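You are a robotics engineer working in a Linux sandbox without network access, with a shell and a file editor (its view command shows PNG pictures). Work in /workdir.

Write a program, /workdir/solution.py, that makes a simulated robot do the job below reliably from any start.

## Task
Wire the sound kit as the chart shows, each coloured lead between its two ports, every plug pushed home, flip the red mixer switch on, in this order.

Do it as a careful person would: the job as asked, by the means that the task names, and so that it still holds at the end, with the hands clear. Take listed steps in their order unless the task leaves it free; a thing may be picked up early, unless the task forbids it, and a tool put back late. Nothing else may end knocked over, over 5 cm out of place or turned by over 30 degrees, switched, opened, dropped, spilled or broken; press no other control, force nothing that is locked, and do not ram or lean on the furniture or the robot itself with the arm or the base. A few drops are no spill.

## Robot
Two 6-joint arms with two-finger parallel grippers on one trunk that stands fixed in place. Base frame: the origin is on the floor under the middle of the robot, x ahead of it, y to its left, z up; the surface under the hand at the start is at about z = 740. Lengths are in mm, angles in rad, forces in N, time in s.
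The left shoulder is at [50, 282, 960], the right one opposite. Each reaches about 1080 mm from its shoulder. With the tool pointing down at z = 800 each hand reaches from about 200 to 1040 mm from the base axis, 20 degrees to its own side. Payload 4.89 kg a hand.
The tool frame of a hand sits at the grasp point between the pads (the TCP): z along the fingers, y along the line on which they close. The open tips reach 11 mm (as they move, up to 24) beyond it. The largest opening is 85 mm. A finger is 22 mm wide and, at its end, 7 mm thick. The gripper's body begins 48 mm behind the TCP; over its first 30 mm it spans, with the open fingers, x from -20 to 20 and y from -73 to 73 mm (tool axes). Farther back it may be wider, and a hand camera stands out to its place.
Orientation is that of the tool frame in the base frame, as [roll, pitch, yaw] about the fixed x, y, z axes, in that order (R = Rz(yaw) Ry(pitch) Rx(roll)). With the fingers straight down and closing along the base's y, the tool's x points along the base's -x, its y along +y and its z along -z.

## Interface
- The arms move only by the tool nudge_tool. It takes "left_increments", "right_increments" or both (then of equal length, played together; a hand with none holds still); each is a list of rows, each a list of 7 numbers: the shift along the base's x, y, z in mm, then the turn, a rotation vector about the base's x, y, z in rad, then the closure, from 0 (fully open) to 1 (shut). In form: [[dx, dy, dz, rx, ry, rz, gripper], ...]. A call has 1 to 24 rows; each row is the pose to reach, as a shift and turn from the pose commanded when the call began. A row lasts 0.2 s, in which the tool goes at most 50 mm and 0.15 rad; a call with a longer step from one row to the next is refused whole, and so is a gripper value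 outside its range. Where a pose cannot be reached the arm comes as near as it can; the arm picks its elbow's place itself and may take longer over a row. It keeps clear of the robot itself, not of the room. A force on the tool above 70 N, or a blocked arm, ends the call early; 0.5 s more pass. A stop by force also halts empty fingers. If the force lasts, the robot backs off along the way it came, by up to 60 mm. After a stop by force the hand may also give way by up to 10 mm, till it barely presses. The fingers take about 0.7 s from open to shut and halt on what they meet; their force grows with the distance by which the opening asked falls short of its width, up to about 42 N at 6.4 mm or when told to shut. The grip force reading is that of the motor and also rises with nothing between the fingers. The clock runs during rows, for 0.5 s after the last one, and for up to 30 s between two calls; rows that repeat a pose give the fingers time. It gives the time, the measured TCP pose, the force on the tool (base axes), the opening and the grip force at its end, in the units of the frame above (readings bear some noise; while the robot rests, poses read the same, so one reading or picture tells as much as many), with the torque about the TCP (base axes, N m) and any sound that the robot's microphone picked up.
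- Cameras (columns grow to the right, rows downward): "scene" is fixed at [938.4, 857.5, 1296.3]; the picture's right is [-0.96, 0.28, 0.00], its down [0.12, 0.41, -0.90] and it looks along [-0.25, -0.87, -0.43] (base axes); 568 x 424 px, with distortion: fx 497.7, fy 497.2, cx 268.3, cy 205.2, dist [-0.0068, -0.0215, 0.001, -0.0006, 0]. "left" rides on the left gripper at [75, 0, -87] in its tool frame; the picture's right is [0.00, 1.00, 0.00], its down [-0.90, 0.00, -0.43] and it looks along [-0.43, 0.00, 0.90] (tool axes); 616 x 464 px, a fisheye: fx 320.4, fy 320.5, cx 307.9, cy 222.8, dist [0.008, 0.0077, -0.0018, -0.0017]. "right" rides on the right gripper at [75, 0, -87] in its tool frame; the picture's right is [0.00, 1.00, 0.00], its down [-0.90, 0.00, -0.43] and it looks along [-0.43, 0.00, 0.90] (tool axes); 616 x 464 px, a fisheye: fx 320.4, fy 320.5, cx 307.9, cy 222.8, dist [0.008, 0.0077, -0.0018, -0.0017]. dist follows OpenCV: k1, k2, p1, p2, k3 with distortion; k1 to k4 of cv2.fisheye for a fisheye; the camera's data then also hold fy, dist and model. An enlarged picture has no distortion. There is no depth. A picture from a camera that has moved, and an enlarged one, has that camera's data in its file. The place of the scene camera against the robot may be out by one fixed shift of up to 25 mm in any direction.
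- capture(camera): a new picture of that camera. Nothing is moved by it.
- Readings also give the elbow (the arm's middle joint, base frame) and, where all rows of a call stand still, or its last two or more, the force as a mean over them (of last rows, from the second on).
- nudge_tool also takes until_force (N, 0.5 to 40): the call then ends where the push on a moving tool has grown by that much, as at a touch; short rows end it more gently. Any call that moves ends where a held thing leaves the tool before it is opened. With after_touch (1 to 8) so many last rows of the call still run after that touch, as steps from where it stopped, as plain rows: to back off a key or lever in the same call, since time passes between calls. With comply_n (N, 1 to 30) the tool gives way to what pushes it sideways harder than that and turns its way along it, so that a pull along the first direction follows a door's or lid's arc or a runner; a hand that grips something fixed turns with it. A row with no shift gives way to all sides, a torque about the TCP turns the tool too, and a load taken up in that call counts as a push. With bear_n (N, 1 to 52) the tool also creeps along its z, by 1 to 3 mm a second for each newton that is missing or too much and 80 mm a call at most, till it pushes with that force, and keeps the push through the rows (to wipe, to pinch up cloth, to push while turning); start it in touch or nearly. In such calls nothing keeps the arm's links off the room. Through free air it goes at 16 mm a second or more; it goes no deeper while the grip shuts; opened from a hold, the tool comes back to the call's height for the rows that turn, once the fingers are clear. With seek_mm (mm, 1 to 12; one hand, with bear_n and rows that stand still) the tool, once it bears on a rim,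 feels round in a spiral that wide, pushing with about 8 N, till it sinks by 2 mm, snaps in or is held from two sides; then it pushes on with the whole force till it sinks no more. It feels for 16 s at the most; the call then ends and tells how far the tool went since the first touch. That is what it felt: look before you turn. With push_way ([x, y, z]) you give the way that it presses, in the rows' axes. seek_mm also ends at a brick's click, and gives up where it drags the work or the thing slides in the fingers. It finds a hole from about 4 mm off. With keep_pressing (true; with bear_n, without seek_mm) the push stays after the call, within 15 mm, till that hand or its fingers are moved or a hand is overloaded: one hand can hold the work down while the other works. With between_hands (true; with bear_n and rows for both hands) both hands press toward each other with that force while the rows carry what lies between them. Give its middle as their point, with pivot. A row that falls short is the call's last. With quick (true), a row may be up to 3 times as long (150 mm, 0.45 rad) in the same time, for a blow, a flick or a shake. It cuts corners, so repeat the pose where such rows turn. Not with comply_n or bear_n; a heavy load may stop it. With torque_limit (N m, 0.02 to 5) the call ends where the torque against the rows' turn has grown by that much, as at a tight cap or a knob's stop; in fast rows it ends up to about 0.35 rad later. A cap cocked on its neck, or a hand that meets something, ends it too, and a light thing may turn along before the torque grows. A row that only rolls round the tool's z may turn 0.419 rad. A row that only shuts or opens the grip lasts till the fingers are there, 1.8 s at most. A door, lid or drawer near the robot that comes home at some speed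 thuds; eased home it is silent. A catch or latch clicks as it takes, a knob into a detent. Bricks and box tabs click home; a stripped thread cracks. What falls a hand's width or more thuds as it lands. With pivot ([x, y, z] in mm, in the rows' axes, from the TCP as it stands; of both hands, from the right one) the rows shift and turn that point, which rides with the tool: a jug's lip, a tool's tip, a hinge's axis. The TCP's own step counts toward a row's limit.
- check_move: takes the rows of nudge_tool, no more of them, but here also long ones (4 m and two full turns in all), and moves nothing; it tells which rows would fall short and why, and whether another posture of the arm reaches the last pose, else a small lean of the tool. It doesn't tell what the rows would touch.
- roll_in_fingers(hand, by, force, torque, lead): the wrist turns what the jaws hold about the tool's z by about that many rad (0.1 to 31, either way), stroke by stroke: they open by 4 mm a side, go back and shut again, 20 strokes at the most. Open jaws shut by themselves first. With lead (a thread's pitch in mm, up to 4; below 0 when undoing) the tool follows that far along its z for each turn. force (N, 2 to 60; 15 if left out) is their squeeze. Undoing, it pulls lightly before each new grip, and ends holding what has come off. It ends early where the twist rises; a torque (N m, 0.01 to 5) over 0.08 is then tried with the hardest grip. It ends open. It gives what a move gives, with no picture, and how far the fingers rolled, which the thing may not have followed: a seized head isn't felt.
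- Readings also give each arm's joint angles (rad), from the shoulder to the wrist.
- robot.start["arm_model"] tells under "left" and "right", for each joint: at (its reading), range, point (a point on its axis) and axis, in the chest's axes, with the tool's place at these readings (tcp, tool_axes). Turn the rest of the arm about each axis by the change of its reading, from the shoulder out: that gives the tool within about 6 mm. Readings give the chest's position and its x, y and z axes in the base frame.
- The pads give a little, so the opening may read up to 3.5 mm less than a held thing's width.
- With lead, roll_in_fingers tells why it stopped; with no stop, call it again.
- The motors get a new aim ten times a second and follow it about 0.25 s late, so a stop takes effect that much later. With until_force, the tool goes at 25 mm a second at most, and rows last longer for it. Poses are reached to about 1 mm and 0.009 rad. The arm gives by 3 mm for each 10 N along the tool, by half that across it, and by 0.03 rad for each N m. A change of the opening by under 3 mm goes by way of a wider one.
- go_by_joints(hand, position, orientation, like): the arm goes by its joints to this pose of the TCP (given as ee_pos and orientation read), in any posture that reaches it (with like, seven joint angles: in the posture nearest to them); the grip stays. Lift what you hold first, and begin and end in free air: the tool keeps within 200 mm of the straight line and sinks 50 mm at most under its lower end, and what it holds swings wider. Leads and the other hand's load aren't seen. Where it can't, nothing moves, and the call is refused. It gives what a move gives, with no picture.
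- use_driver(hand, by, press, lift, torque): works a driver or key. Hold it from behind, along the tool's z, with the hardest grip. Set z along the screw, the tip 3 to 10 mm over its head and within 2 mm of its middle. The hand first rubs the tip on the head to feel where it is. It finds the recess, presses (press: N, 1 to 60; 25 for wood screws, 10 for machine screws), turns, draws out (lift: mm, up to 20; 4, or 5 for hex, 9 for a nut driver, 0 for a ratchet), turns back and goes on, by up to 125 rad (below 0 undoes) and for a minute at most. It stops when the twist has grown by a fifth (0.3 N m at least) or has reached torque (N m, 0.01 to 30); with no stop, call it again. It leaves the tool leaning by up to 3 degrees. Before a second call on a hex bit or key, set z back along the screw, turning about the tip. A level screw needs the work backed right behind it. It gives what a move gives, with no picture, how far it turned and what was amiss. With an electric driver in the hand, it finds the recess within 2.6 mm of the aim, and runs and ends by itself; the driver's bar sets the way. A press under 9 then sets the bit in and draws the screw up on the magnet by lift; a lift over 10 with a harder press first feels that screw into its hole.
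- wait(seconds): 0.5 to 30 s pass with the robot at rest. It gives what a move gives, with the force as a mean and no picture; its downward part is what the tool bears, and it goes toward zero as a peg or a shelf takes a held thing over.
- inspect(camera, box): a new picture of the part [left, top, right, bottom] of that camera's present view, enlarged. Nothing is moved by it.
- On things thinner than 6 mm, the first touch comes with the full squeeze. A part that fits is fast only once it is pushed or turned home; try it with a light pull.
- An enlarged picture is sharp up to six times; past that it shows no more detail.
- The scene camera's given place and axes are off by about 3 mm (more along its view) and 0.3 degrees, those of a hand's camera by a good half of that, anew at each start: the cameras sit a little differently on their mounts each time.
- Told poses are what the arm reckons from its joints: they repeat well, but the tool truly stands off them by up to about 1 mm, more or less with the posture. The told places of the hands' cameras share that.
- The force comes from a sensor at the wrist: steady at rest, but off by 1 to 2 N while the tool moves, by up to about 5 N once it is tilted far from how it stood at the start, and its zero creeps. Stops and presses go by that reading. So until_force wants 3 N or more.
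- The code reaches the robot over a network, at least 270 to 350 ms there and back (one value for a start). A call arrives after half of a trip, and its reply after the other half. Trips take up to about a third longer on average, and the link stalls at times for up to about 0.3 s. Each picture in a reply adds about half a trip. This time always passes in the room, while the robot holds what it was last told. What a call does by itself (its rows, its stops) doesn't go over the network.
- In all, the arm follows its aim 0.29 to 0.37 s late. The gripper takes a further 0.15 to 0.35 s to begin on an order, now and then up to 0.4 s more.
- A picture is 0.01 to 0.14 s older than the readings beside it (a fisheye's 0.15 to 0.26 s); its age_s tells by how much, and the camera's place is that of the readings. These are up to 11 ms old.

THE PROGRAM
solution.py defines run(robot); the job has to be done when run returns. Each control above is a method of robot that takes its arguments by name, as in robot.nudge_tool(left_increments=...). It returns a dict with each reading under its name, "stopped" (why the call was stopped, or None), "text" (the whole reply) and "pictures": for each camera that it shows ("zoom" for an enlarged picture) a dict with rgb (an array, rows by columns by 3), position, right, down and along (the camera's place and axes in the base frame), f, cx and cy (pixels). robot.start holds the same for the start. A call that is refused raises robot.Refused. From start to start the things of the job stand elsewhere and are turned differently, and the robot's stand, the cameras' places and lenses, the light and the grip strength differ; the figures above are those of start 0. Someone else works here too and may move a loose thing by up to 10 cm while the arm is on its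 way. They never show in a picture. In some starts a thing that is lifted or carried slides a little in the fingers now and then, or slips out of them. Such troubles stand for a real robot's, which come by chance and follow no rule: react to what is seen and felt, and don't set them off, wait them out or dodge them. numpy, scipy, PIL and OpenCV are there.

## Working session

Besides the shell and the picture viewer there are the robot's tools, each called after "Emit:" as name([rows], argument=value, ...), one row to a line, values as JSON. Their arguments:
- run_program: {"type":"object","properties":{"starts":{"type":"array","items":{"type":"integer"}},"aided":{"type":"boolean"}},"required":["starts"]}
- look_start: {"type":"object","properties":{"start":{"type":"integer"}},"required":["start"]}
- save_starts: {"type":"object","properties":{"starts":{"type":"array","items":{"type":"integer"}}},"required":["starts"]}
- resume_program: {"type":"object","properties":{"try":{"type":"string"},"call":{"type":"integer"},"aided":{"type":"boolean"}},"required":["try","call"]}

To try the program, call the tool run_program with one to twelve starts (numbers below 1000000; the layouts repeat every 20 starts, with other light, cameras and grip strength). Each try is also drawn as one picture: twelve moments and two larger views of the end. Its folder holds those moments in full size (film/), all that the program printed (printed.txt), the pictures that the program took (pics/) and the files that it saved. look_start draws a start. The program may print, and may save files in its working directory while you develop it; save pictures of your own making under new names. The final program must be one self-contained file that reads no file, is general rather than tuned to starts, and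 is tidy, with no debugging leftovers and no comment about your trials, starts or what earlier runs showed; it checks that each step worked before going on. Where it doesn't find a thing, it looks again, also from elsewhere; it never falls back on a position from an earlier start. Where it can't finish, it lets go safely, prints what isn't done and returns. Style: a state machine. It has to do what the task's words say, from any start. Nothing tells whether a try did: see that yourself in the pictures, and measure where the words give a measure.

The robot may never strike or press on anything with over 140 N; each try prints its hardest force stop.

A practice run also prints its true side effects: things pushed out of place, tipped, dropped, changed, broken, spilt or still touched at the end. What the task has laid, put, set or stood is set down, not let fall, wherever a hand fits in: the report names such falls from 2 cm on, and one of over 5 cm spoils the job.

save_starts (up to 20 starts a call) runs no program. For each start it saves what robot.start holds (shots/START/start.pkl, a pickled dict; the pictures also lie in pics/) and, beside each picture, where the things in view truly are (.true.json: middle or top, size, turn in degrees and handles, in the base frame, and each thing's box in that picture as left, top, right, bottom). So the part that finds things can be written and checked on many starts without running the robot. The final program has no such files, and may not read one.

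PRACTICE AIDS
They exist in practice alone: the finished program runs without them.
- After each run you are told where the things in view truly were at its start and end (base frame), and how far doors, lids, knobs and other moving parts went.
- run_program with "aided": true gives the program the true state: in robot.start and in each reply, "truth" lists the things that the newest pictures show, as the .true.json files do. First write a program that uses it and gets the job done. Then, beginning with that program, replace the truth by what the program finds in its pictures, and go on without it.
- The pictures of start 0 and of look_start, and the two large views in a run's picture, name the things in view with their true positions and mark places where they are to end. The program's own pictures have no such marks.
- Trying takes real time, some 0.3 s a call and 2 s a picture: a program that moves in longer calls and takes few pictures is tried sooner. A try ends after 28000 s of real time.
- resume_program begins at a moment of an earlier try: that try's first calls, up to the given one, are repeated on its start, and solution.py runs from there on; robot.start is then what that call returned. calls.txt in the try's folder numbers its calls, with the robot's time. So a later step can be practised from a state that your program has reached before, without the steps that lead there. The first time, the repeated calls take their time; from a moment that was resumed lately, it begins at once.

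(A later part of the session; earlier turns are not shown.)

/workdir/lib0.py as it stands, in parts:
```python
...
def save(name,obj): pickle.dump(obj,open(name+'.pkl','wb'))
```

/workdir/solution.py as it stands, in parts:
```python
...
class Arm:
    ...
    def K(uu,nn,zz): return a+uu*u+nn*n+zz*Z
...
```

View /workdir/tmp/a.png

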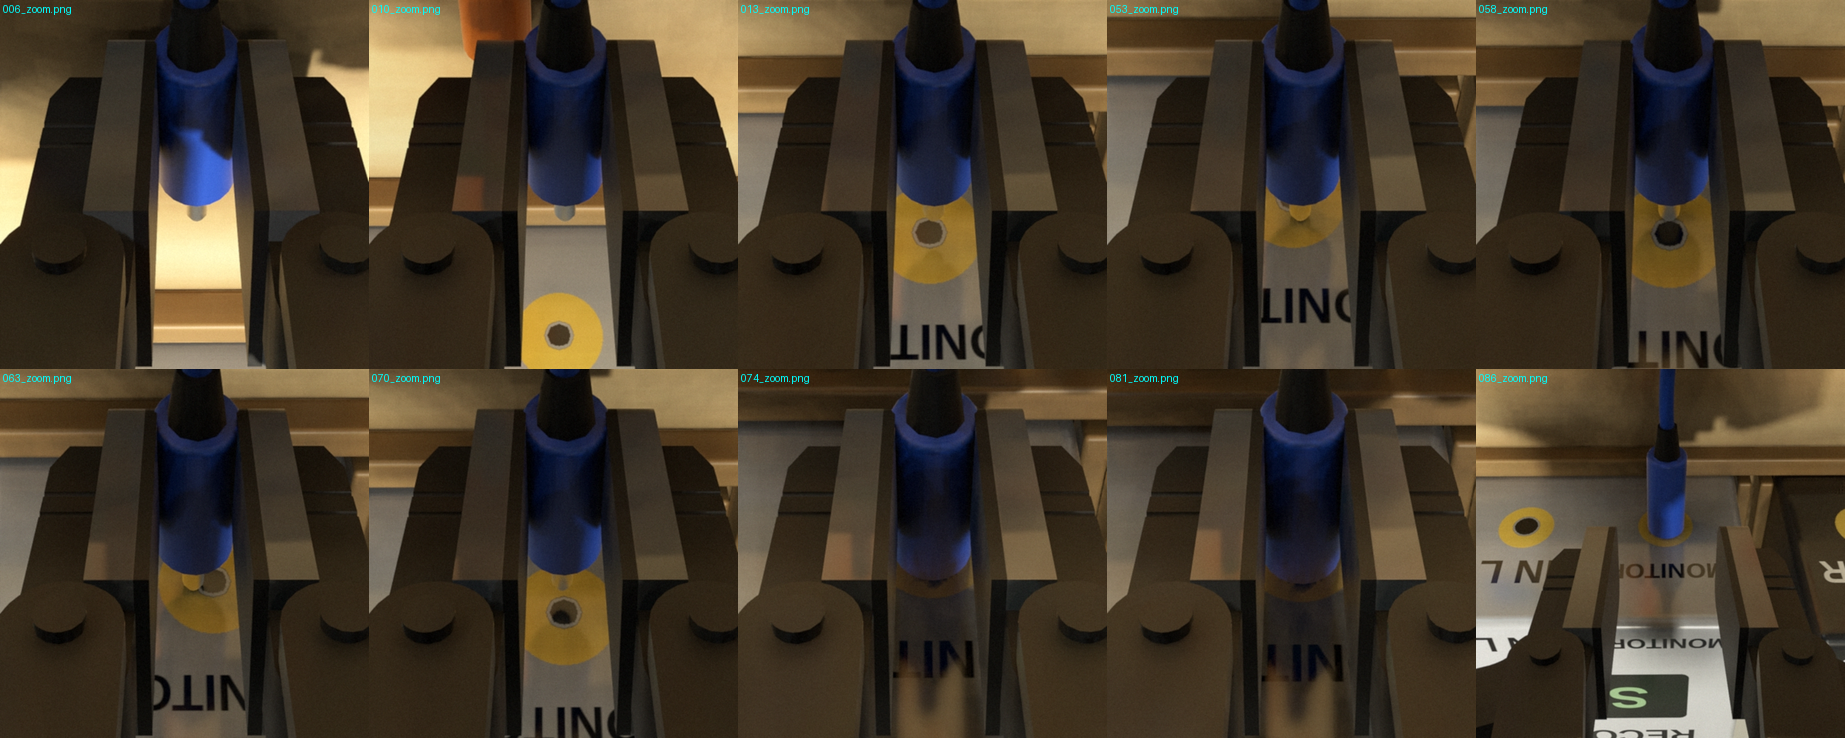

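```bash
cd /workdir
mkdir -p src; cat > src/a_head.py <<'E'
"""Wire the sound kit as its chart shows, then rock the red mixer switch on.

The left hand does the work and its camera does the looking. Lengths are in mm.
The kit's frame has its origin on the board under the first port, with u along
the row of ports, n into the devices and z up.
"""
import itertools
import pickle  #DBG

import cv2
import numpy as np
from scipy import ndimage, optimize
from scipy.spatial.transform import Rotation

UP = np.array([0.0, 0.0, 1.0])
BOARD_Z = 749.0                 # first guess only: the ports give the true height

# The kit: radio, mixer, recorder and timecode box, with their ports from left to right.
PORT_U = np.array([0, 50, 120, 162, 210, 258, 300, 366, 412, 458, 504, 582], float)
PORT_DEVICE = np.array([0, 0, 1, 1, 1, 1, 1, 2, 2, 2, 2, 3])
PORT_HEIGHT = 32.0
RING_RADIUS = 9.2

# A plug is a black boot, a coloured body and a metal pin.
BOOT, BODY = 10.0, 30.0
RADIUS = dict(red=7.0, yellow=7.0, white=7.0, green=7.0, blue=6.0, orange=6.0)
PIN = dict(red=30.0, yellow=30.0, white=30.0, green=30.0, blue=14.0, orange=14.0)

# Shares of red, green and blue, on the scale where the board's wood is grey.
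WOOD = np.array([0.41, 0.346, 0.244])
TINT = dict(red=(0.608, 0.182, 0.210), yellow=(0.448, 0.455, 0.097),
            white=(0.267, 0.312, 0.421), green=(0.163, 0.542, 0.295),
            blue=(0.113, 0.213, 0.674), orange=(0.548, 0.327, 0.125))


def unit(v):
    return v / np.linalg.norm(v, axis=-1, keepdims=True)


def turn(vector):
    return Rotation.from_rotvec(vector).as_matrix()


def level_axes(ahead):
    """Rows: to the right, ahead and up, for a level direction."""
    ahead = unit(ahead * [1, 1, 0])
    return np.array([np.cross(ahead, UP), ahead, UP])


def tool_axes(ahead, tilt):
    """Fingers down and leaning ahead by tilt degrees, with the camera behind them."""
    right, ahead, _ = level_axes(ahead)
    return turn(right * np.radians(tilt)) @ np.array([-ahead, -right, -UP]).T


class Frame:
    def __init__(self, origin, axes):
        self.origin, self.axes = np.array(origin, float), axes

    def world(self, local):
        return self.origin + np.asarray(local, float) @ self.axes

    def local(self, world):
        return (world - self.origin) @ self.axes.T


def grid(*ranges):
    """Points of a grid, from (first, last, step) or one value along each axis."""
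    ticks = [np.arange(r[0], r[1] + 1e-6, r[2]) if np.ndim(r) else [r] for r in ranges]
    return np.stack(np.meshgrid(*ticks, indexing="ij"), -1).squeeze()


E
cat > src/b_view.py <<'E'
# ---------------------------------------------------------------- pictures

class View:
    """One picture with its camera's model."""

    def __init__(self, picture, wood=WOOD):
        self.rgb = np.asarray(picture["rgb"], np.float32) / (3 * wood).astype(np.float32)
        self.position = np.array(picture["position"], float)
        axes = np.array([picture["right"], picture["down"], picture["along"]], float)
        left, _, right = np.linalg.svd(axes)
        self.axes = left @ right
        self.focal = np.array([picture["f"], picture.get("fy", picture["f"])])
        self.centre = np.array([picture["cx"], picture["cy"]])
        self.fisheye = picture.get("model") == "fisheye"
        self.dist = np.array(picture.get("dist", np.zeros(4)), float)
        self.tool = None

    def remount(self, shift_and_turn):
        """Correct the camera's place by a shift and a turn in its own axes."""
        self.position = self.position + shift_and_turn[:3] @ self.axes
        self.axes = turn(shift_and_turn[3:]).T @ self.axes

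    def pixels_of(self, seen):
        """Pixels of points that are given in the camera's axes."""
        side = np.hypot(seen[..., 0], seen[..., 1]) + 1e-9
        if self.fisheye:
            angle = np.arctan2(side, seen[..., 2])
            off = angle * np.polyval([*self.dist[3::-1], 1], angle ** 2)
        else:
            off = side / np.maximum(seen[..., 2], 1e-3)
            off = off * np.polyval([*self.dist[1::-1], 1], np.minimum(off, 1) ** 2)
        return seen[..., :2] * (off / side)[..., None] * self.focal + self.centre

    def project(self, points):
        return self.pixels_of((points - self.position) @ self.axes.T)

    def at_pixels(self, pixels, image=None):
        """The picture, or a map of its size, at these pixels; zero outside."""
        image = self.rgb if image is None else image
        flat = np.clip(pixels, -9, 9999).reshape(-1, 2).astype(np.float32)
        padded = np.resize(flat, (len(flat) // 1000 + 1, 1000, 2))
        values = cv2.remap(image, padded, None, cv2.INTER_LINEAR)
        values = values.reshape(-1, *image.shape[2:])[:len(flat)]
        return values.reshape(*pixels.shape[:-1], *image.shape[2:])

    def sample(self, points, image=None):
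        return self.at_pixels(self.project(points), image)

    def onto_level(self, points, z):
        """Where the rays through these points meet a level plane."""
        rays = points - self.position
        return self.position + rays * ((z - self.position[2]) / rays[..., 2:])


def tint_of(rgb):
    return (rgb + 1.0) / (rgb.sum(-1, keepdims=True) + 3.0)


def likeness(rgb, colour):
    """How much each pixel looks like a lead's colour, from 0 to 1."""
    tint = tint_of(rgb)
    pure = np.array(TINT[colour], np.float32)
    if colour == "white":
        along = (tint - 1 / 3) @ (pure - 1 / 3) / np.sum((pure - 1 / 3) ** 2)
        off = np.linalg.norm(tint - pure, axis=-1)
        return (np.clip((along - 0.3) / 0.4, 0, 1) * np.clip((0.11 - off) / 0.04, 0, 1)
                * np.clip((rgb.mean(-1) - 22) / 14, 0, 1))
    # Shade and sheen move a colour along its line from white.
    white = np.array(TINT["white"], np.float32)
    hue = unit(pure - white)
    along = (tint - white) @ hue
    off = np.linalg.norm(tint - white - along[..., None] * hue, axis=-1)
    least = 0.22 if colour in ("orange", "yellow") else 0.1
    return (np.clip((along - least) / 0.06 + 0.5, 0, 1)
            * np.clip((0.022 + 0.17 * along - off) / 0.03 + 0.5, 0, 1))


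def yellowness(rgb):
    """High on the ports' rings, low on all the devices' faces."""
    return rgb @ np.array([0.68, 0.58, -0.87], np.float32) / np.sqrt(rgb.mean(-1) + 20)


E
cat > src/c_kit.py <<'E'
# ---------------------------------------------------------------- the kit

def guess_kit(views):
    """A rough frame of the kit from the row of leads, where two views agree on it."""
    points = grid((100, 1200, 3), (-700, 700, 3), BOARD_Z + 3)
    found = np.zeros(points.shape[:2], bool)
    for colour in ("red", "green", "blue", "orange", "yellow"):
        masks = [view.sample(points, likeness(view.rgb, colour)) > 0.4 for view in views]
        found |= sum(ndimage.maximum_filter(mask, 7).astype(int) for mask in masks) >= 2
    groups, count = ndimage.label(ndimage.maximum_filter(found, 45))
    if not count:
        return None
    row = points[found & (groups == np.bincount(groups[found]).argmax())]
    if len(row) < 1000:
        return None
    middle = row.mean(0)
    across = np.append(np.linalg.eigh(np.cov(row[:, :2].T))[1][:, 0], 0)
    frame = Frame(middle * [1, 1, 0] + BOARD_Z * UP, level_axes(across * np.sign(across @ middle)))
    return Frame(frame.world([-PORT_U[-1] / 2 - 30, 130, 0]), frame.axes)


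def match_ports(view, guess):
    """The kit's frame from the pattern of rings in a view, or None."""
    points = guess.world(grid((-250, 830, 1), 0, (-90, 150, 1)))
    radii = np.linalg.norm(grid((-14, 14, 1), (-14, 14, 1)), axis=-1)
    ring = ((radii > 3.5) & (radii < RING_RADIUS)).astype(np.float32)
    face = np.pad(yellowness(view.sample(points)), 14, mode="edge")
    score = cv2.matchTemplate(face, ring, cv2.TM_CCOEFF_NORMED)
    score *= cv2.matchTemplate(face, ring - ring.mean(), cv2.TM_CCORR) > 0.4 * ring.sum()
    peaks = (score == ndimage.maximum_filter(score, 15)) & (score > 0.5)
    rings = points[peaks][np.argsort(-score[peaks])[:30]]
    rings = view.onto_level(rings, guess.origin[2] + PORT_HEIGHT)[:, :2] @ [1, 1j]
    best, best_count = None, 7
    for a, b in itertools.permutations(rings, 2):
        for i, j in itertools.combinations(range(len(PORT_U)), 2):
            way = (b - a) / (PORT_U[j] - PORT_U[i])
            if j - i < 4 or abs(way - guess.axes[0, :2] @ [1, 1j]) > 0.5 or abs(abs(way) - 1) > 0.1:
                continue
            gaps = abs((a + way * (PORT_U - PORT_U[i]))[:, None] - rings)
            hit = gaps.min(1) < 4
            if hit.sum() > best_count:
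                best, best_count = (PORT_U[hit], rings[gaps.argmin(1)[hit]]), hit.sum()
    if best is None:
        return None
    way, first = np.polyfit(*best, 1)
    first = np.array([first.real, first.imag, guess.origin[2] + PORT_HEIGHT])
    first = view.position + (first - view.position) / abs(way)
    return Frame(first - PORT_HEIGHT * UP, level_axes(np.array([-way.imag, way.real, 0])))


def find_ring(view, expected, axes, least=0.7):
    """The middle of a port's ring in the plane of the face, or None."""
    face = Frame(expected, axes[[0, 2]])
    image = cv2.GaussianBlur(yellowness(view.rgb), (0, 0), 0.7 if view.fisheye else 1.2)
    angles = np.linspace(0, 2 * np.pi, 60, endpoint=False)
    spokes = np.stack([np.cos(angles), np.sin(angles)], -1)
    shifts = grid((-6, 6, 0.75), (-6, 6, 0.75)).reshape(-1, 1, 2)
    inner, outer = (view.sample(face.world(shifts + spokes * r), image)
                    for r in (RING_RADIUS - 1, RING_RADIUS + 1))
    middle = shifts[np.clip(inner - outer, 0, 2).sum(1).argmax(), 0]
    radii = RING_RADIUS + np.arange(-2, 2, 0.1)
    rays = view.sample(face.world(middle + spokes[:, None] * radii[:, None]), image)
    drop = ndimage.gaussian_filter1d(-np.gradient(rays, 0.1, axis=1), 2, axis=1)
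    edges = middle + spokes * radii[drop.argmax(1), None]
    edges = edges[rays[:, :8].mean(1) - rays[:, -8:].mean(1) > 0.6]
    if len(edges) < least * len(spokes):
        return None

    def misfit(x):
        return np.append(np.linalg.norm(edges - x[:2], axis=1) - x[2], x[2] - RING_RADIUS)

    fit = optimize.least_squares(misfit, [*middle, RING_RADIUS], loss="cauchy", f_scale=0.15)
    if np.sum(abs(fit.fun) < 0.4) < least * len(spokes):
        return None
    return face.world(fit.x[:2])


def adjust_kit(views, kit):
    """Fit the kit's frame, each port's place and the camera's mount to rings in many views."""
    rings = []
    for index, view in enumerate(views):
        for port, u in enumerate(PORT_U):
            expected = kit.world([u, 0, PORT_HEIGHT])
            sight = expected - view.position
            if np.linalg.norm(sight) < 330 and unit(sight) @ kit.axes[1] > 0.45:
                middle = find_ring(view, expected, kit.axes)
                if middle is not None:
                    rings.append((index, port, view.axes @ unit(middle - view.position)))
    if len(rings) < 15 or len({PORT_DEVICE[ring[1]] for ring in rings}) < 4:
        return None
    which, port, seen = (np.array(column) for column in zip(*rings))
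    positions = np.array([view.position for view in views])[which]
    axes = np.array([view.axes for view in views])[which]
    # Mount shift and turn, kit shift and turn, each device's play, each view's arm error.
    spread = np.concatenate([[2.0] * 3, [0.003] * 3, [20.0] * 3, [0.05], [0.7, 0.7, 0.003] * 4,
                             [0.2] * 3 * len(views)])

    def unpack(x):
        x = x * spread
        frame = Frame(kit.origin + x[6:9], kit.axes @ turn(x[9] * UP).T)
        play = x[10:22].reshape(4, 3)[PORT_DEVICE]
        lever = PORT_U - (np.bincount(PORT_DEVICE, PORT_U) / np.bincount(PORT_DEVICE))[PORT_DEVICE]
        ports = np.stack([PORT_U + play[:, 0], play[:, 1] + play[:, 2] * lever,
                          np.full(len(PORT_U), PORT_HEIGHT)], -1)
        return x[:6], frame, frame.world(ports), x[22:].reshape(-1, 3)

    def misfit(x):
        mount, _, ports, errors = unpack(x)
        sight = np.einsum("kij,kj->ki", axes, ports[port] - positions - errors[which]) - mount[:3]
        return np.append((unit(sight @ turn(mount[3:])) - seen) / 0.0007, x)

    fit = optimize.least_squares(misfit, np.zeros(len(spread)), loss="soft_l1", f_scale=2.0)
    print('  adjust', len(rings), np.std(fit.fun[:3 * len(rings)]).round(2), (fit.x * spread)[:6].round(4))  #DBG
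    if np.median(abs(fit.fun[:3 * len(rings)])) > 2:
        return None
    return unpack(fit.x)[:3]


E
cat > build.py <<'E'
import sys,glob
final='final' in sys.argv
extra=[a for a in sys.argv[1:] if a.endswith('.py')]
s=''.join(open(f).read() for f in sorted(glob.glob('src/*.py'))+extra)
if final: s=''.join(l for l in s.splitlines(True) if '#DBG' not in l)
open('lib.py' if 'lib' in sys.argv else 'solution.py','w').write(s.rstrip()+'\n')
E
python3 build.py lib; cat > tmp/t1.py <<'E'
import sys,time; sys.path.insert(0,'/workdir')
from lib import *
import json
np.set_printoptions(precision=1,suppress=True,linewidth=200)
for i in range(20):
    d=pickle.load(open(f'shots/{i}/start.pkl','rb'))
    P=[t for c in['scene','left','right'] for t in json.load(open(f'shots/{i}/pics/000_{c}.true.json'))['things'] if 'plug' in t['name']]
    a=np.array(sorted([t for t in P if 'yellow' in t['name']],key=lambda t:-t['centre'][0])[0]['centre']); 
    b=np.array(sorted([t for t in P if 'green' in t['name']],key=lambda t:t['centre'][0])[0]['centre'])
    u=(b-a)/np.linalg.norm(b-a); n=np.array([-u[1],u[0],0]); a[2]=749
    T=Frame(a+11*u+69.5*n,level_axes(n))
    t=time.time();g=guess_kit([View(p) for p in d['pictures'].values()])
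    s=f"{i} {T.local(g.world([291,0,0]))-[291,0,0]} {np.degrees(g.axes[0]@n):.1f} {time.time()-t:.1f}s"
    try:
        o=pickle.load(open(f'runs/006_start{i}/out.pkl','rb'))
        t=time.time();k=match_ports(View(o['out'][0][2]),g)
        s+=f" | {T.local(k.world([291,0,0]))-[291,0,0]} {np.degrees(k.axes[0]@n):.2f} {time.time()-t:.1f}s"
    except FileNotFoundError: pass
    print(s)
E
python3 tmp/t1.py
```

```text
Traceback (most recent call last):
  File "/workdir/tmp/t1.py", line 17, in <module>
    s+=f" | {T.local(k.world([291,0,0]))-[291,0,0]} {np.degrees(k.axes[0]@n):.2f} {time.time()-t:.1f}s"
                     ^^^^^^^
AttributeError: 'NoneType' object has no attribute 'world'
```

```bash
cd /workdir; sed -i 's/except FileNotFoundError: pass/except FileNotFoundError: pass\n    except AttributeError: s+=" FAIL"/' tmp/t1.py; python3 tmp/t1.py
```

```text
0 [-88.   13.2   0. ] 20.9 0.6s FAIL
1 [-190.6  -63.1    0. ] 25.7 0.5s FAIL
2 [32.6 33.5  0. ] 19.0 0.5s | [ 2.4  0.  -3.2] 0.22 0.1s
3 [-61.7   1.1   0. ] 18.7 0.5s | [-0.1  2.7 -3.8] 0.10 0.1s
4 [-32.1  39.3   0. ] 13.7 0.5s | [-0.2  0.8 -3.2] -0.03 0.1s
5 [-137.6  -20.1    0. ] 22.1 0.6s | [-2.4 -1.  -1.6] -0.06 0.1s
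6 [-31.2  56.2   0. ] 12.9 0.5s FAIL
7 [-42.6  36.1   0. ] 11.5 0.6s | [ 4.2  2.7 -5.1] 0.02 0.1s
8 [-21.   13.6   0. ] 11.5 0.5s | [-1.   0.  -0.4] 0.05 0.1s
9 [-64.2   2.1   0. ] 21.9 0.5s | [-1.7  1.7 -2.9] 0.06 0.1s
10 [ 5.2 23.6  0. ] 19.5 0.5s
11 [-119.6   17.7    0. ] 21.0 0.5s
12 [-109.1  -19.2    0. ] 22.5 0.5s
13 [-89.2  -5.1   0. ] 21.3 0.5s
14 [-51.   44.1   0. ] 11.3 0.6s | [ 0.8 -1.9  1.5] 0.03 0.1s
15 [-93.4  15.1   0. ] 19.8 0.6s
16 [-42.3  34.1   0. ] 13.9 0.6s
17 [-175.   -31.3    0. ] 23.1 0.6s
18 [-240.5  -89.2    0. ] 27.4 0.6s FAIL
19 [-105.   -40.5    0. ] 23.7 0.5s
```

```bash
cd /workdir; cat > tmp/t2.py <<'E'
import sys,time; sys.path.insert(0,'/workdir')
from lib import *
from PIL import Image
col=dict(yellow=(255,255,0),white=(255,255,255),red=(255,0,0),orange=(255,128,0),blue=(60,60,255),green=(0,255,0))
rows=[]
for i in [1,18]:
    d=pickle.load(open(f'shots/{i}/start.pkl','rb'))
    points = grid((100, 1200, 3), (-700, 700, 3), BOARD_Z + 3)
    row=[]
    for p in d['pictures'].values():
        v=View(p); im=(v.sample(points)*3*WOOD*0.4)
        for c in col:
            if c!='white': im[v.sample(points,likeness(v.rgb,c))>0.4]=col[c]
        row.append(im)
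    rows.append(np.hstack(row))
Image.fromarray(np.vstack(rows).astype(np.uint8)).save('tmp/a.png')
E
python3 tmp/t2.py
```

```text
(no output)
```

View /workdir/tmp/a.png

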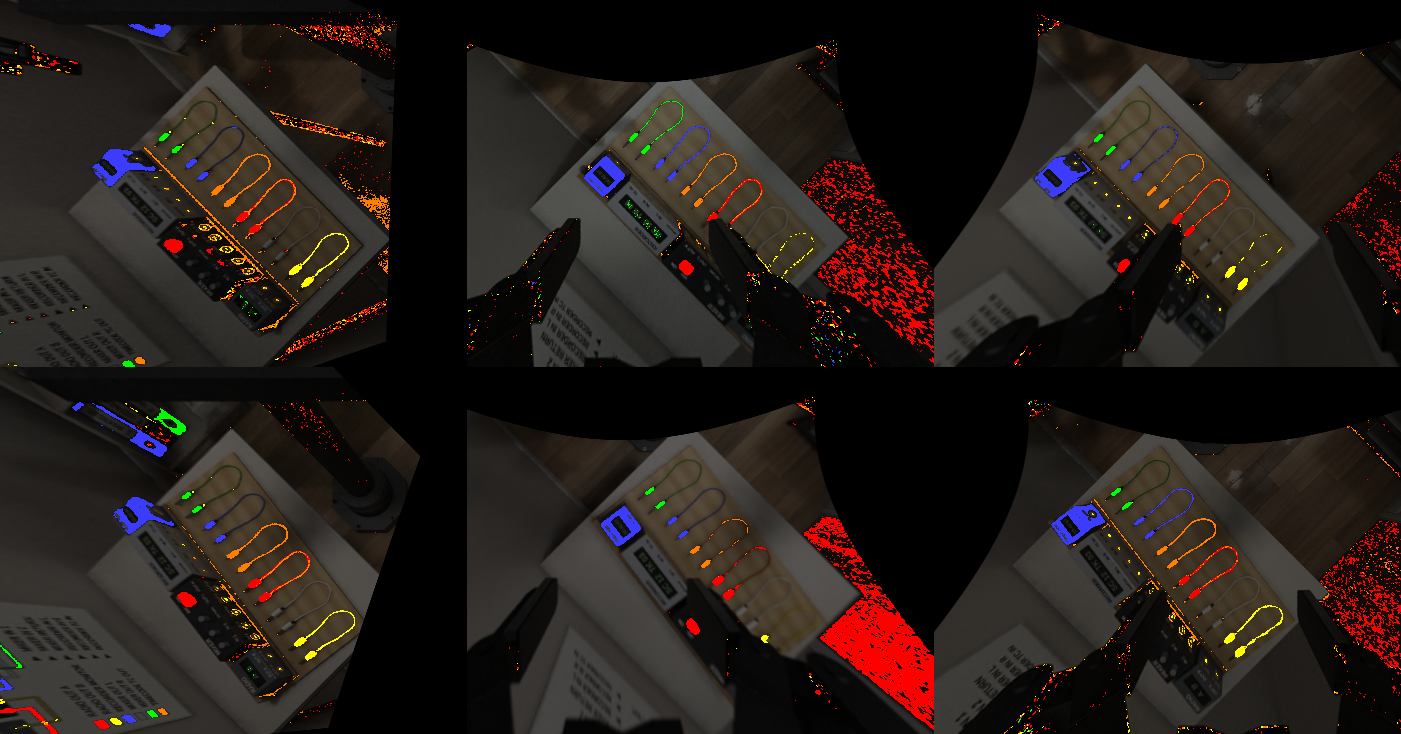

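```bash
cd /workdir; python3 - <<'E'
s=open('src/c_kit.py').read()
a=s.index('def guess_kit');b=s.index('def match_ports')
s=s[:a]+'''def guess_kit(views):
    """A rough frame of the kit from its board: the patch of wood on which leads lie."""
    points = grid((100, 1300, 3), (-750, 750, 3), BOARD_Z)
    wood, leads = 0, 0
    for view in views:
        rgb = cv2.GaussianBlur(view.rgb, (0, 0), 1)
        light = rgb.mean(-1) > 0.4 * np.percentile(rgb.mean(-1), 95)
        plain = np.linalg.norm(tint_of(rgb) - 1 / 3, axis=-1) < 0.055
        wood = wood + view.sample(points, (light & plain).astype(np.float32))
        for colour in ("green", "blue", "yellow"):
            leads = leads + view.sample(points, likeness(view.rgb, colour) * light)
    wood = ndimage.uniform_filter((wood > 1.5).astype(float), 7) > 0.6
    patches, count = ndimage.label(wood)
    if not count:
        return None
    near = ndimage.maximum_filter(patches, 7)
    board = points[patches == 1 + ndimage.sum(leads, near, range(1, count + 1)).argmax()]
    middle, size, angle = cv2.minAreaRect(board[:, :2].astype(np.float32))
    if not (400 < max(size) < 900 and 150 < min(size) < 450):
        return None
    angle = np.radians(angle + 90 * (size[0] > size[1]))
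    middle, across = np.append(middle, BOARD_Z), np.array([np.cos(angle), np.sin(angle), 0])
    frame = Frame(middle, level_axes(across * np.sign(across @ middle)))
    return Frame(frame.world([-PORT_U[-1] / 2, 150, 0]), frame.axes)


'''+s[b:]
open('src/c_kit.py','w').write(s)
E
python3 build.py lib; python3 tmp/t1.py
```

```text
0 [ 9.5 36.7  0. ] 0.3 0.6s | [ 0.9 -4.5 -0.6] 0.17 0.2s
1 [ 5.2 16.5  0. ] 0.5 0.5s | [ 0.5 -1.4 -0.1] -0.02 0.1s
2 [ 6.9 17.3  0. ] -0.1 0.5s | [ 3.  -1.  -2.6] 0.04 0.1s
3 [ 4.5 18.5  0. ] 0.1 0.5s | [ 0.6  0.9 -2.6] -0.05 0.1s
4 [ 4.3 20.6  0. ] 0.0 0.5s | [-0.3  1.  -3.4] -0.12 0.1s
5 [-1.5 22.   0. ] 1.4 0.5s | [-1.9 -1.9 -1.4] -0.47 0.2s
6 [ 5.8 20.   0. ] -0.0 0.5s | [ 1.5 -1.5 -3.1] -0.18 0.1s
7 [ 0.6 12.9  0. ] 1.1 0.4s | [ 4.3  1.9 -4.7] -0.07 0.1s
8 [ 3.4 13.1  0. ] 0.0 0.5s | [-0.8  0.  -0.3] -0.00 0.1s
9 [ 2.1 13.9  0. ] 0.8 0.4s | [-1.1 -0.4 -1.5] -0.11 0.1s
10 [ 0.9 11.3  0. ] -0.2 0.4s
11 [ 3.4 22.1  0. ] 0.6 0.4s
12 [ 3.6 20.8  0. ] 0.1 0.5s
13 [ 2.8 16.4  0. ] 0.2 0.5s
14 [ 4.8 19.9  0. ] 0.3 0.5s | [ 0.3 -1.9  1.4] -0.03 0.2s
15 [ 0.4 19.4  0. ] 0.1 0.5s
16 [ 4.4 24.6  0. ] -0.0 0.5s
17 [ 4.3 27.5  0. ] 0.2 0.5s
18 [ 5.5 16.9  0. ] 0.2 0.5s | [ 1.9  2.5 -6.6] 0.11 0.1s
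19 [ 3.3 19.4  0. ] 0.2 0.5s
```

```bash
cd /workdir; sed -i 's|\[-PORT_U\[-1\] / 2, 150, 0\]|[-PORT_U[-1] / 2, 132, 0]|' src/c_kit.py; cat > src/d_plug.py <<'E'
# ---------------------------------------------------------------- plugs and leads

class Plug:
    """A plug's pose: the point where its pin leaves the body, and the way it points."""

    def __init__(self, colour, front, way):
        self.colour, self.front, self.way = colour, np.array(front, float), unit(way)
        self.radius, self.pin = RADIUS[colour], PIN[colour]

    def at(self, along):
        return self.front + np.multiply.outer(along, self.way)

    def frame(self):
        right = unit(np.cross(self.way, UP))
        return Frame(self.front, np.array([right, self.way, np.cross(right, self.way)]))

    def into(self, frame):
        return Plug(self.colour, frame.local(self.front), frame.axes @ self.way)

    def out_of(self, frame):
        return Plug(self.colour, frame.world(self.front), self.way @ frame.axes)

    def distance(self, points, first=-BODY - BOOT, last=0.0):
        along = np.clip((points - self.front) @ self.way, first, last)
        return np.linalg.norm(points - self.at(along), axis=-1)


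def spot_plugs(view, kit, colour, hidden):
    """Places on the board that look like a lying plug of this colour, the best first."""
    radius = RADIUS[colour]
    points = kit.world(grid((-130, 720, 1), (-330, 10, 1), radius))
    rgb = view.sample(points)
    paint = likeness(rgb, colour)
    for plug in hidden:
        paint[plug_shadow(view, plug, points)] = 0
    light = rgb.mean(-1)
    dark = np.clip(1.4 - 2 * light / (cv2.blur(light, (21, 21)) + 1), 0, 1)
    offsets = grid((-40, 40, 1), (-40, 40, 1))
    angles, scores = np.radians(np.arange(0, 360, 10)), []
    for angle in angles:
        along = offsets @ [np.sin(angle), np.cos(angle)]
        side = abs(offsets @ [np.cos(angle), -np.sin(angle)])
        body, flanks, nose, boot, cord = ((part / part.sum()).astype(np.float32) for part in (
            (abs(along) < 14) & (side < radius - 0.5),
            (abs(along) < 14) & (abs(side - radius - 5) < 2),
            (abs(along - 24) < 4) & (side < radius),
            (abs(along + 22) < 3) & (side < 3),
            (abs(along + 34) < 5) & (side < 2.5)))
        score = cv2.filter2D(paint, -1, body - 0.6 * flanks - 0.4 * nose - 0.2 * boot)
        ends = cv2.filter2D(dark, -1, boot) + cv2.filter2D(paint, -1, cord)
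        scores.append(score * (0.6 + 0.25 * ends))
    best, angle = np.max(scores, 0), angles[np.argmax(scores, 0)]
    peaks = np.argwhere((best == ndimage.maximum_filter(best, 21)) & (best > 0.3))
    plugs = []
    for i, j in sorted(peaks, key=lambda peak: -best[tuple(peak)])[:4]:
        way = np.array([np.sin(angle[i, j]), np.cos(angle[i, j]), 0]) @ kit.axes
        plugs.append(Plug(colour, points[i, j] + way * BODY / 2, way))
        print('   spot', colour, kit.local(plugs[-1].front).round(), np.degrees(angle[i, j]).round(), best[i, j].round(2))  #DBG
    return plugs


def plug_shadow(view, plug, points):
    """Which of these points of a level plane lie behind the plug's body in the view."""
    return plug.distance(view.onto_level(points, plug.front[2]), -BODY - 4, 8) < plug.radius + 6


def outline(plug, eye):
    """Points on the body's outline as seen from eye, in its own frame, and the way out at each."""
    x, along, z = plug.frame().local(eye)
    facing, half = np.arctan2(z, x), np.arccos(min(plug.radius / np.hypot(x, z), 1))
    sight = np.array([x, along, z])

    def rim(angles, radius, place):
        return np.stack([radius * np.cos(angles), place + 0 * angles, radius * np.sin(angles)], -1)

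    points, outward = [], []
    for angle in (facing - half, facing + half):
        places = np.linspace(2 - BODY, -2, 12)
        points.append(rim(np.full(12, angle), plug.radius, places))
        outward.append(rim(np.full(12, angle), 1, 0))
    arc = np.linspace(-1.15, 1.15, 13)
    for place, end in ((0, 1), (-BODY, -1)):
        end_shows = (along - place) * end > 0
        angles = facing + (np.pi + arc[abs(arc) > 0.6] if end_shows else arc)
        points.append(rim(angles, plug.radius - 0.3, place - 0.25 * end))
        normal = np.cross(sight - points[-1], rim(angles + np.pi / 2, 1, 0))
        outward.append(unit(normal) * np.sign(normal[:, 1:2] * end + 1e-9))
        if end_shows and end < 0:
            points.append(rim(facing + arc[2:-2], BOOT_RADIUS, place))
            normal = np.cross(sight - points[-1], rim(facing + arc[2:-2] + np.pi / 2, 1, 0))
            outward.append(-unit(normal) * np.sign(normal[:, 1:2] + 1e-9))
    return np.vstack(points), np.vstack(outward)


def find_edges(view, plug, reach):
    """How far outside each point of the outline the picture shows the body's edge."""
    frame = plug.frame()
    points, outward = outline(plug, view.position)
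    step, gap = 0.1, 9 if view.fisheye else 6
    ticks = np.arange(-reach - 2 * gap * step, reach + 2 * gap * step, step)
    rgb = view.sample(frame.world(points[:, None] + ticks[:, None] * outward[:, None]))
    rgb = ndimage.gaussian_filter1d(rgb, 1.5, axis=1)
    paint = likeness(rgb, plug.colour)
    inner, outer = (ndimage.uniform_filter1d(a, gap, axis=1) for a in (paint, np.log(rgb + 6)))
    inside, outside = inner[:, :-2 * gap], inner[:, 2 * gap:]
    jump = np.linalg.norm(outer[:, :-2 * gap] - outer[:, 2 * gap:], axis=-1)
    score = inside * (1 - 0.75 * outside) * np.minimum(jump, 0.8) * (inside > outside - 0.1)
    score = ndimage.gaussian_filter1d(score, gap / 2, axis=1)
    rough = np.clip(score.argmax(1) + gap, 2 * gap, len(ticks) - 2 * gap - 1)
    window = np.take_along_axis(rgb, (rough[:, None] + np.arange(-gap, gap + 1))[..., None], 1)
    change = np.diff(window, axis=1) @ (window[:, -1] - window[:, 0])[..., None]
    weight = np.maximum(change[..., 0], 0) ** 2 + 1e-9
    edge = ticks[rough] + step * (weight @ (np.arange(-gap, gap) + 0.5)) / weight.sum(1)
    found = score.max(1) > 0.2
    edges = frame.world(points + edge[:, None] * outward)
    return points, found, edges, outward @ frame.axes


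def fit_plug(views, start, spread, reach=5.0):
    """The plug's pose from its outline, and the share of the outline that agrees.

    spread: how far it may be from start to the right, ahead, up, in yaw and in pitch.
    """
    base, spread, x = start.frame(), np.array(spread, float), np.zeros(5)

    def posed(x):
        right, ahead, up, yaw, pitch = x * spread
        way = np.array([np.sin(yaw) * np.cos(pitch), np.cos(yaw) * np.cos(pitch), np.sin(pitch)])
        middle = np.array([right, ahead - BODY / 2, up])
        return Plug(start.colour, middle + way * BODY / 2, way).out_of(base)

    for reach in (reach, reach * 0.6, 1.5, 1.0, 0.8):
        parts = [find_edges(view, posed(x), reach) for view in views]
        eyes = np.vstack([np.tile(view.position, (len(part[0]), 1))
                          for view, part in zip(views, parts)])
        points, found, edges, outward = (np.concatenate(column) for column in zip(*parts))
        sight = unit(edges - eyes)
        normals = unit(outward - sight * np.sum(outward * sight, 1, keepdims=True))

        def gaps(x):
            return np.sum((posed(x).frame().world(points) - edges) * normals, 1)

        def misfit(x):
            gap = gaps(x)[found] / (0.1 + 0.12 * reach)
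            return np.append(np.sign(gap) * np.sqrt(np.log1p(gap ** 2)), x)

        x = optimize.least_squares(misfit, x, max_nfev=15).x
    agree = found & (abs(gaps(x)) < 0.5)
    ends = (points[:, 1] > -1) | (points[:, 1] < 1 - BODY)
    return posed(x), min(agree[ends].mean(), agree[~ends].mean())


def find_clutter(views, plug, board_z):
    """Points of the leads around a plug that are not the plug or its own cord's start."""
    ground = Frame([*plug.front[:2], board_z], level_axes(plug.way))
    points = ground.world(grid((-48, 48, 1.5), (-70, 30, 1.5), (2, 47, 1.5))).reshape(-1, 3)
    points = points[plug.distance(points, -BODY - BOOT - 14, plug.pin) > plug.radius + 1.5]
    seen = [view.sample(points) for view in views]
    solid = np.zeros(len(points), bool)
    for colour in TINT:
        like = np.min([likeness(rgb, colour) for rgb in seen], 0) > 0.4
        if colour == plug.colour:
            like &= plug.distance(points, -BODY - 50, plug.pin) > plug.radius + 12
        solid |= like
    return points[solid]


E
sed -i 's/^BOOT, BODY = 10.0, 30.0/BOOT, BODY, BOOT_RADIUS = 10.0, 30.0, 3.9/' src/a_head.py
cat > src/e_hand.py <<'E'
# ---------------------------------------------------------------- the hand

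class Hand:
    """One arm, with the pose that it was last told kept in step with its readings."""

    def __init__(self, robot, side):
        self.robot, self.side, self.sounds = robot, side, ""
        self.read(robot.start)
        self.aim, self.aim_axes, self.opening = self.position, self.axes, min(self.width, 85.0)
        camera, tool = View(robot.start["pictures"][side]), Frame(self.position, self.axes.T)
        self.camera = Frame(tool.local(camera.position), camera.axes @ self.axes)
        self.lens, self.mount_error, self.wood = camera, np.zeros(6), WOOD

    def read(self, reply):
        self.position = np.array(reply[self.side + "_ee_pos"], float)
        self.axes = Rotation.from_euler("xyz", reply[self.side + "_orientation"]).as_matrix()
        self.force = np.array(reply[self.side + "_wrist_force"], float)
        self.width = reply[self.side + "_grip_width"]
        self.sounds += "".join(line for line in reply["text"].splitlines() if "heard" in line)
        self.reply = reply  #DBG

    def send(self, poses, **options):
        """Play poses of (position, axes, opening); False if the call was stopped."""
        rows = [[*(position - self.aim), *Rotation.from_matrix(axes @ self.aim_axes.T).as_rotvec(),
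                 1 - opening / 85] for position, axes, opening in poses]
        reply = self.robot.nudge_tool(**{self.side + "_increments": np.array(rows).tolist()},
                                      **options)
        self.read(reply)
        self.aim, self.aim_axes, self.opening = poses[-1]
        if reply["stopped"]:
            self.aim, self.aim_axes = self.position, self.axes
            if not options: print('  STOP', reply["stopped"])  #DBG
        elif np.linalg.norm(self.force) < 4:
            lag = Rotation.from_matrix(self.axes @ self.aim_axes.T).as_rotvec()
            if np.linalg.norm(self.position - self.aim) > 2: print('  LAG', (self.position - self.aim).round(1), reply["text"][:200])  #DBG
            self.aim = self.aim + 0.3 * (self.position - self.aim)
            self.aim_axes = turn(0.3 * lag) @ self.aim_axes
        return not reply["stopped"]

    def move(self, *path, axes=None, opening=None, step=35.0, rest=2, **options):
        """Go through these points, turning on the last stretch; False if stopped on the way."""
        opening = self.opening if opening is None else opening
        poses, last = [], self.aim
        for index, point in enumerate(path or [self.aim]):
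            twist = np.zeros(3)
            if axes is not None and index >= len(path) - 1:
                twist = Rotation.from_matrix(axes @ self.aim_axes.T).as_rotvec()
            count = int(max(np.linalg.norm(point - last) / step,
                            np.linalg.norm(twist) / min(0.12, step / 150))) + 1
            poses += [(last + (point - last) * part, turn(twist * part) @ self.aim_axes, opening)
                      for part in np.arange(1, count + 1) / count]
            last = point
        poses += [poses[-1]] * rest
        return all(self.send(poses[i:i + 24], **options) for i in range(0, len(poses), 24))

    def grip(self, opening):
        return self.move(opening=opening, rest=4)

    def seek(self, way, force):
        self.send([(self.aim, self.aim_axes, self.opening)] * 3, bear_n=force, seek_mm=5,
                  push_way=way.tolist())
        self.aim, self.aim_axes = self.position, self.axes

    def look(self, at=None, half=80):
        """A picture from the hand's camera; enlarged about a point if one is given."""
        if at is None:
            picture = self.robot.capture(camera=self.side)["pictures"][self.side]
        else:
            seen = self.camera.local(Frame(self.position, self.axes.T).local(at))
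            size = np.array(self.lens.rgb.shape[1::-1])
            x, y = np.clip(self.lens.pixels_of(seen), half, size - half).astype(int).tolist()
            picture = self.robot.inspect(camera=self.side, box=[x - half, y - half, x + half,
                                                                y + half])["pictures"]["zoom"]
        view = View(picture, self.wood)
        axes = self.camera.axes.T @ view.axes
        view.tool = Frame(view.position - self.camera.origin @ axes, axes)
        view.remount(self.mount_error)
        view.index = len(PICS)  #DBG
        PICS.append(dict(picture=picture, wood=self.wood, mount=self.mount_error, tool=(view.tool.origin, axes), state=TAG[0], truth=self.robot.start.get('truth') and LAST[0]))  #DBG
        return view


PICS, TAG, LAST = [], [''], [None]  #DBG
E
cat > tmp/x1.py <<'E'
def run(robot):
    L=Hand(robot,'left'); R=Hand(robot,'right')
    R.move(np.array([330,-480,1120.]))
    g=guess_kit([View(p) for p in robot.start['pictures'].values()])
    L.move(g.world([291,-130,200]),axes=tool_axes(g.axes[1],20),opening=85)
    v=L.look(); k=match_ports(v,g)
    for u,n,z,yaw,tilt in [(25,-90,120,25,20),(140,-100,130,-30,25),(250,-70,130,0,45),(330,-110,130,0,0),(430,-90,120,35,20),(545,-90,120,-30,20)]:
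        ax=tool_axes(turn(UP*np.radians(yaw))@k.axes[1],tilt)
        L.move(k.world([u-90*np.tan(np.radians(-yaw))*0.8,n,z]),axes=ax,rest=3)
        L.look(k.world([u,0,32]),130)
    pickle.dump(dict(pics=PICS,kit=(k.origin,k.axes),truth=robot.start['truth']),open('out.pkl','wb'))
E
python3 build.py tmp/x1.py
```

```text
(no output)
```

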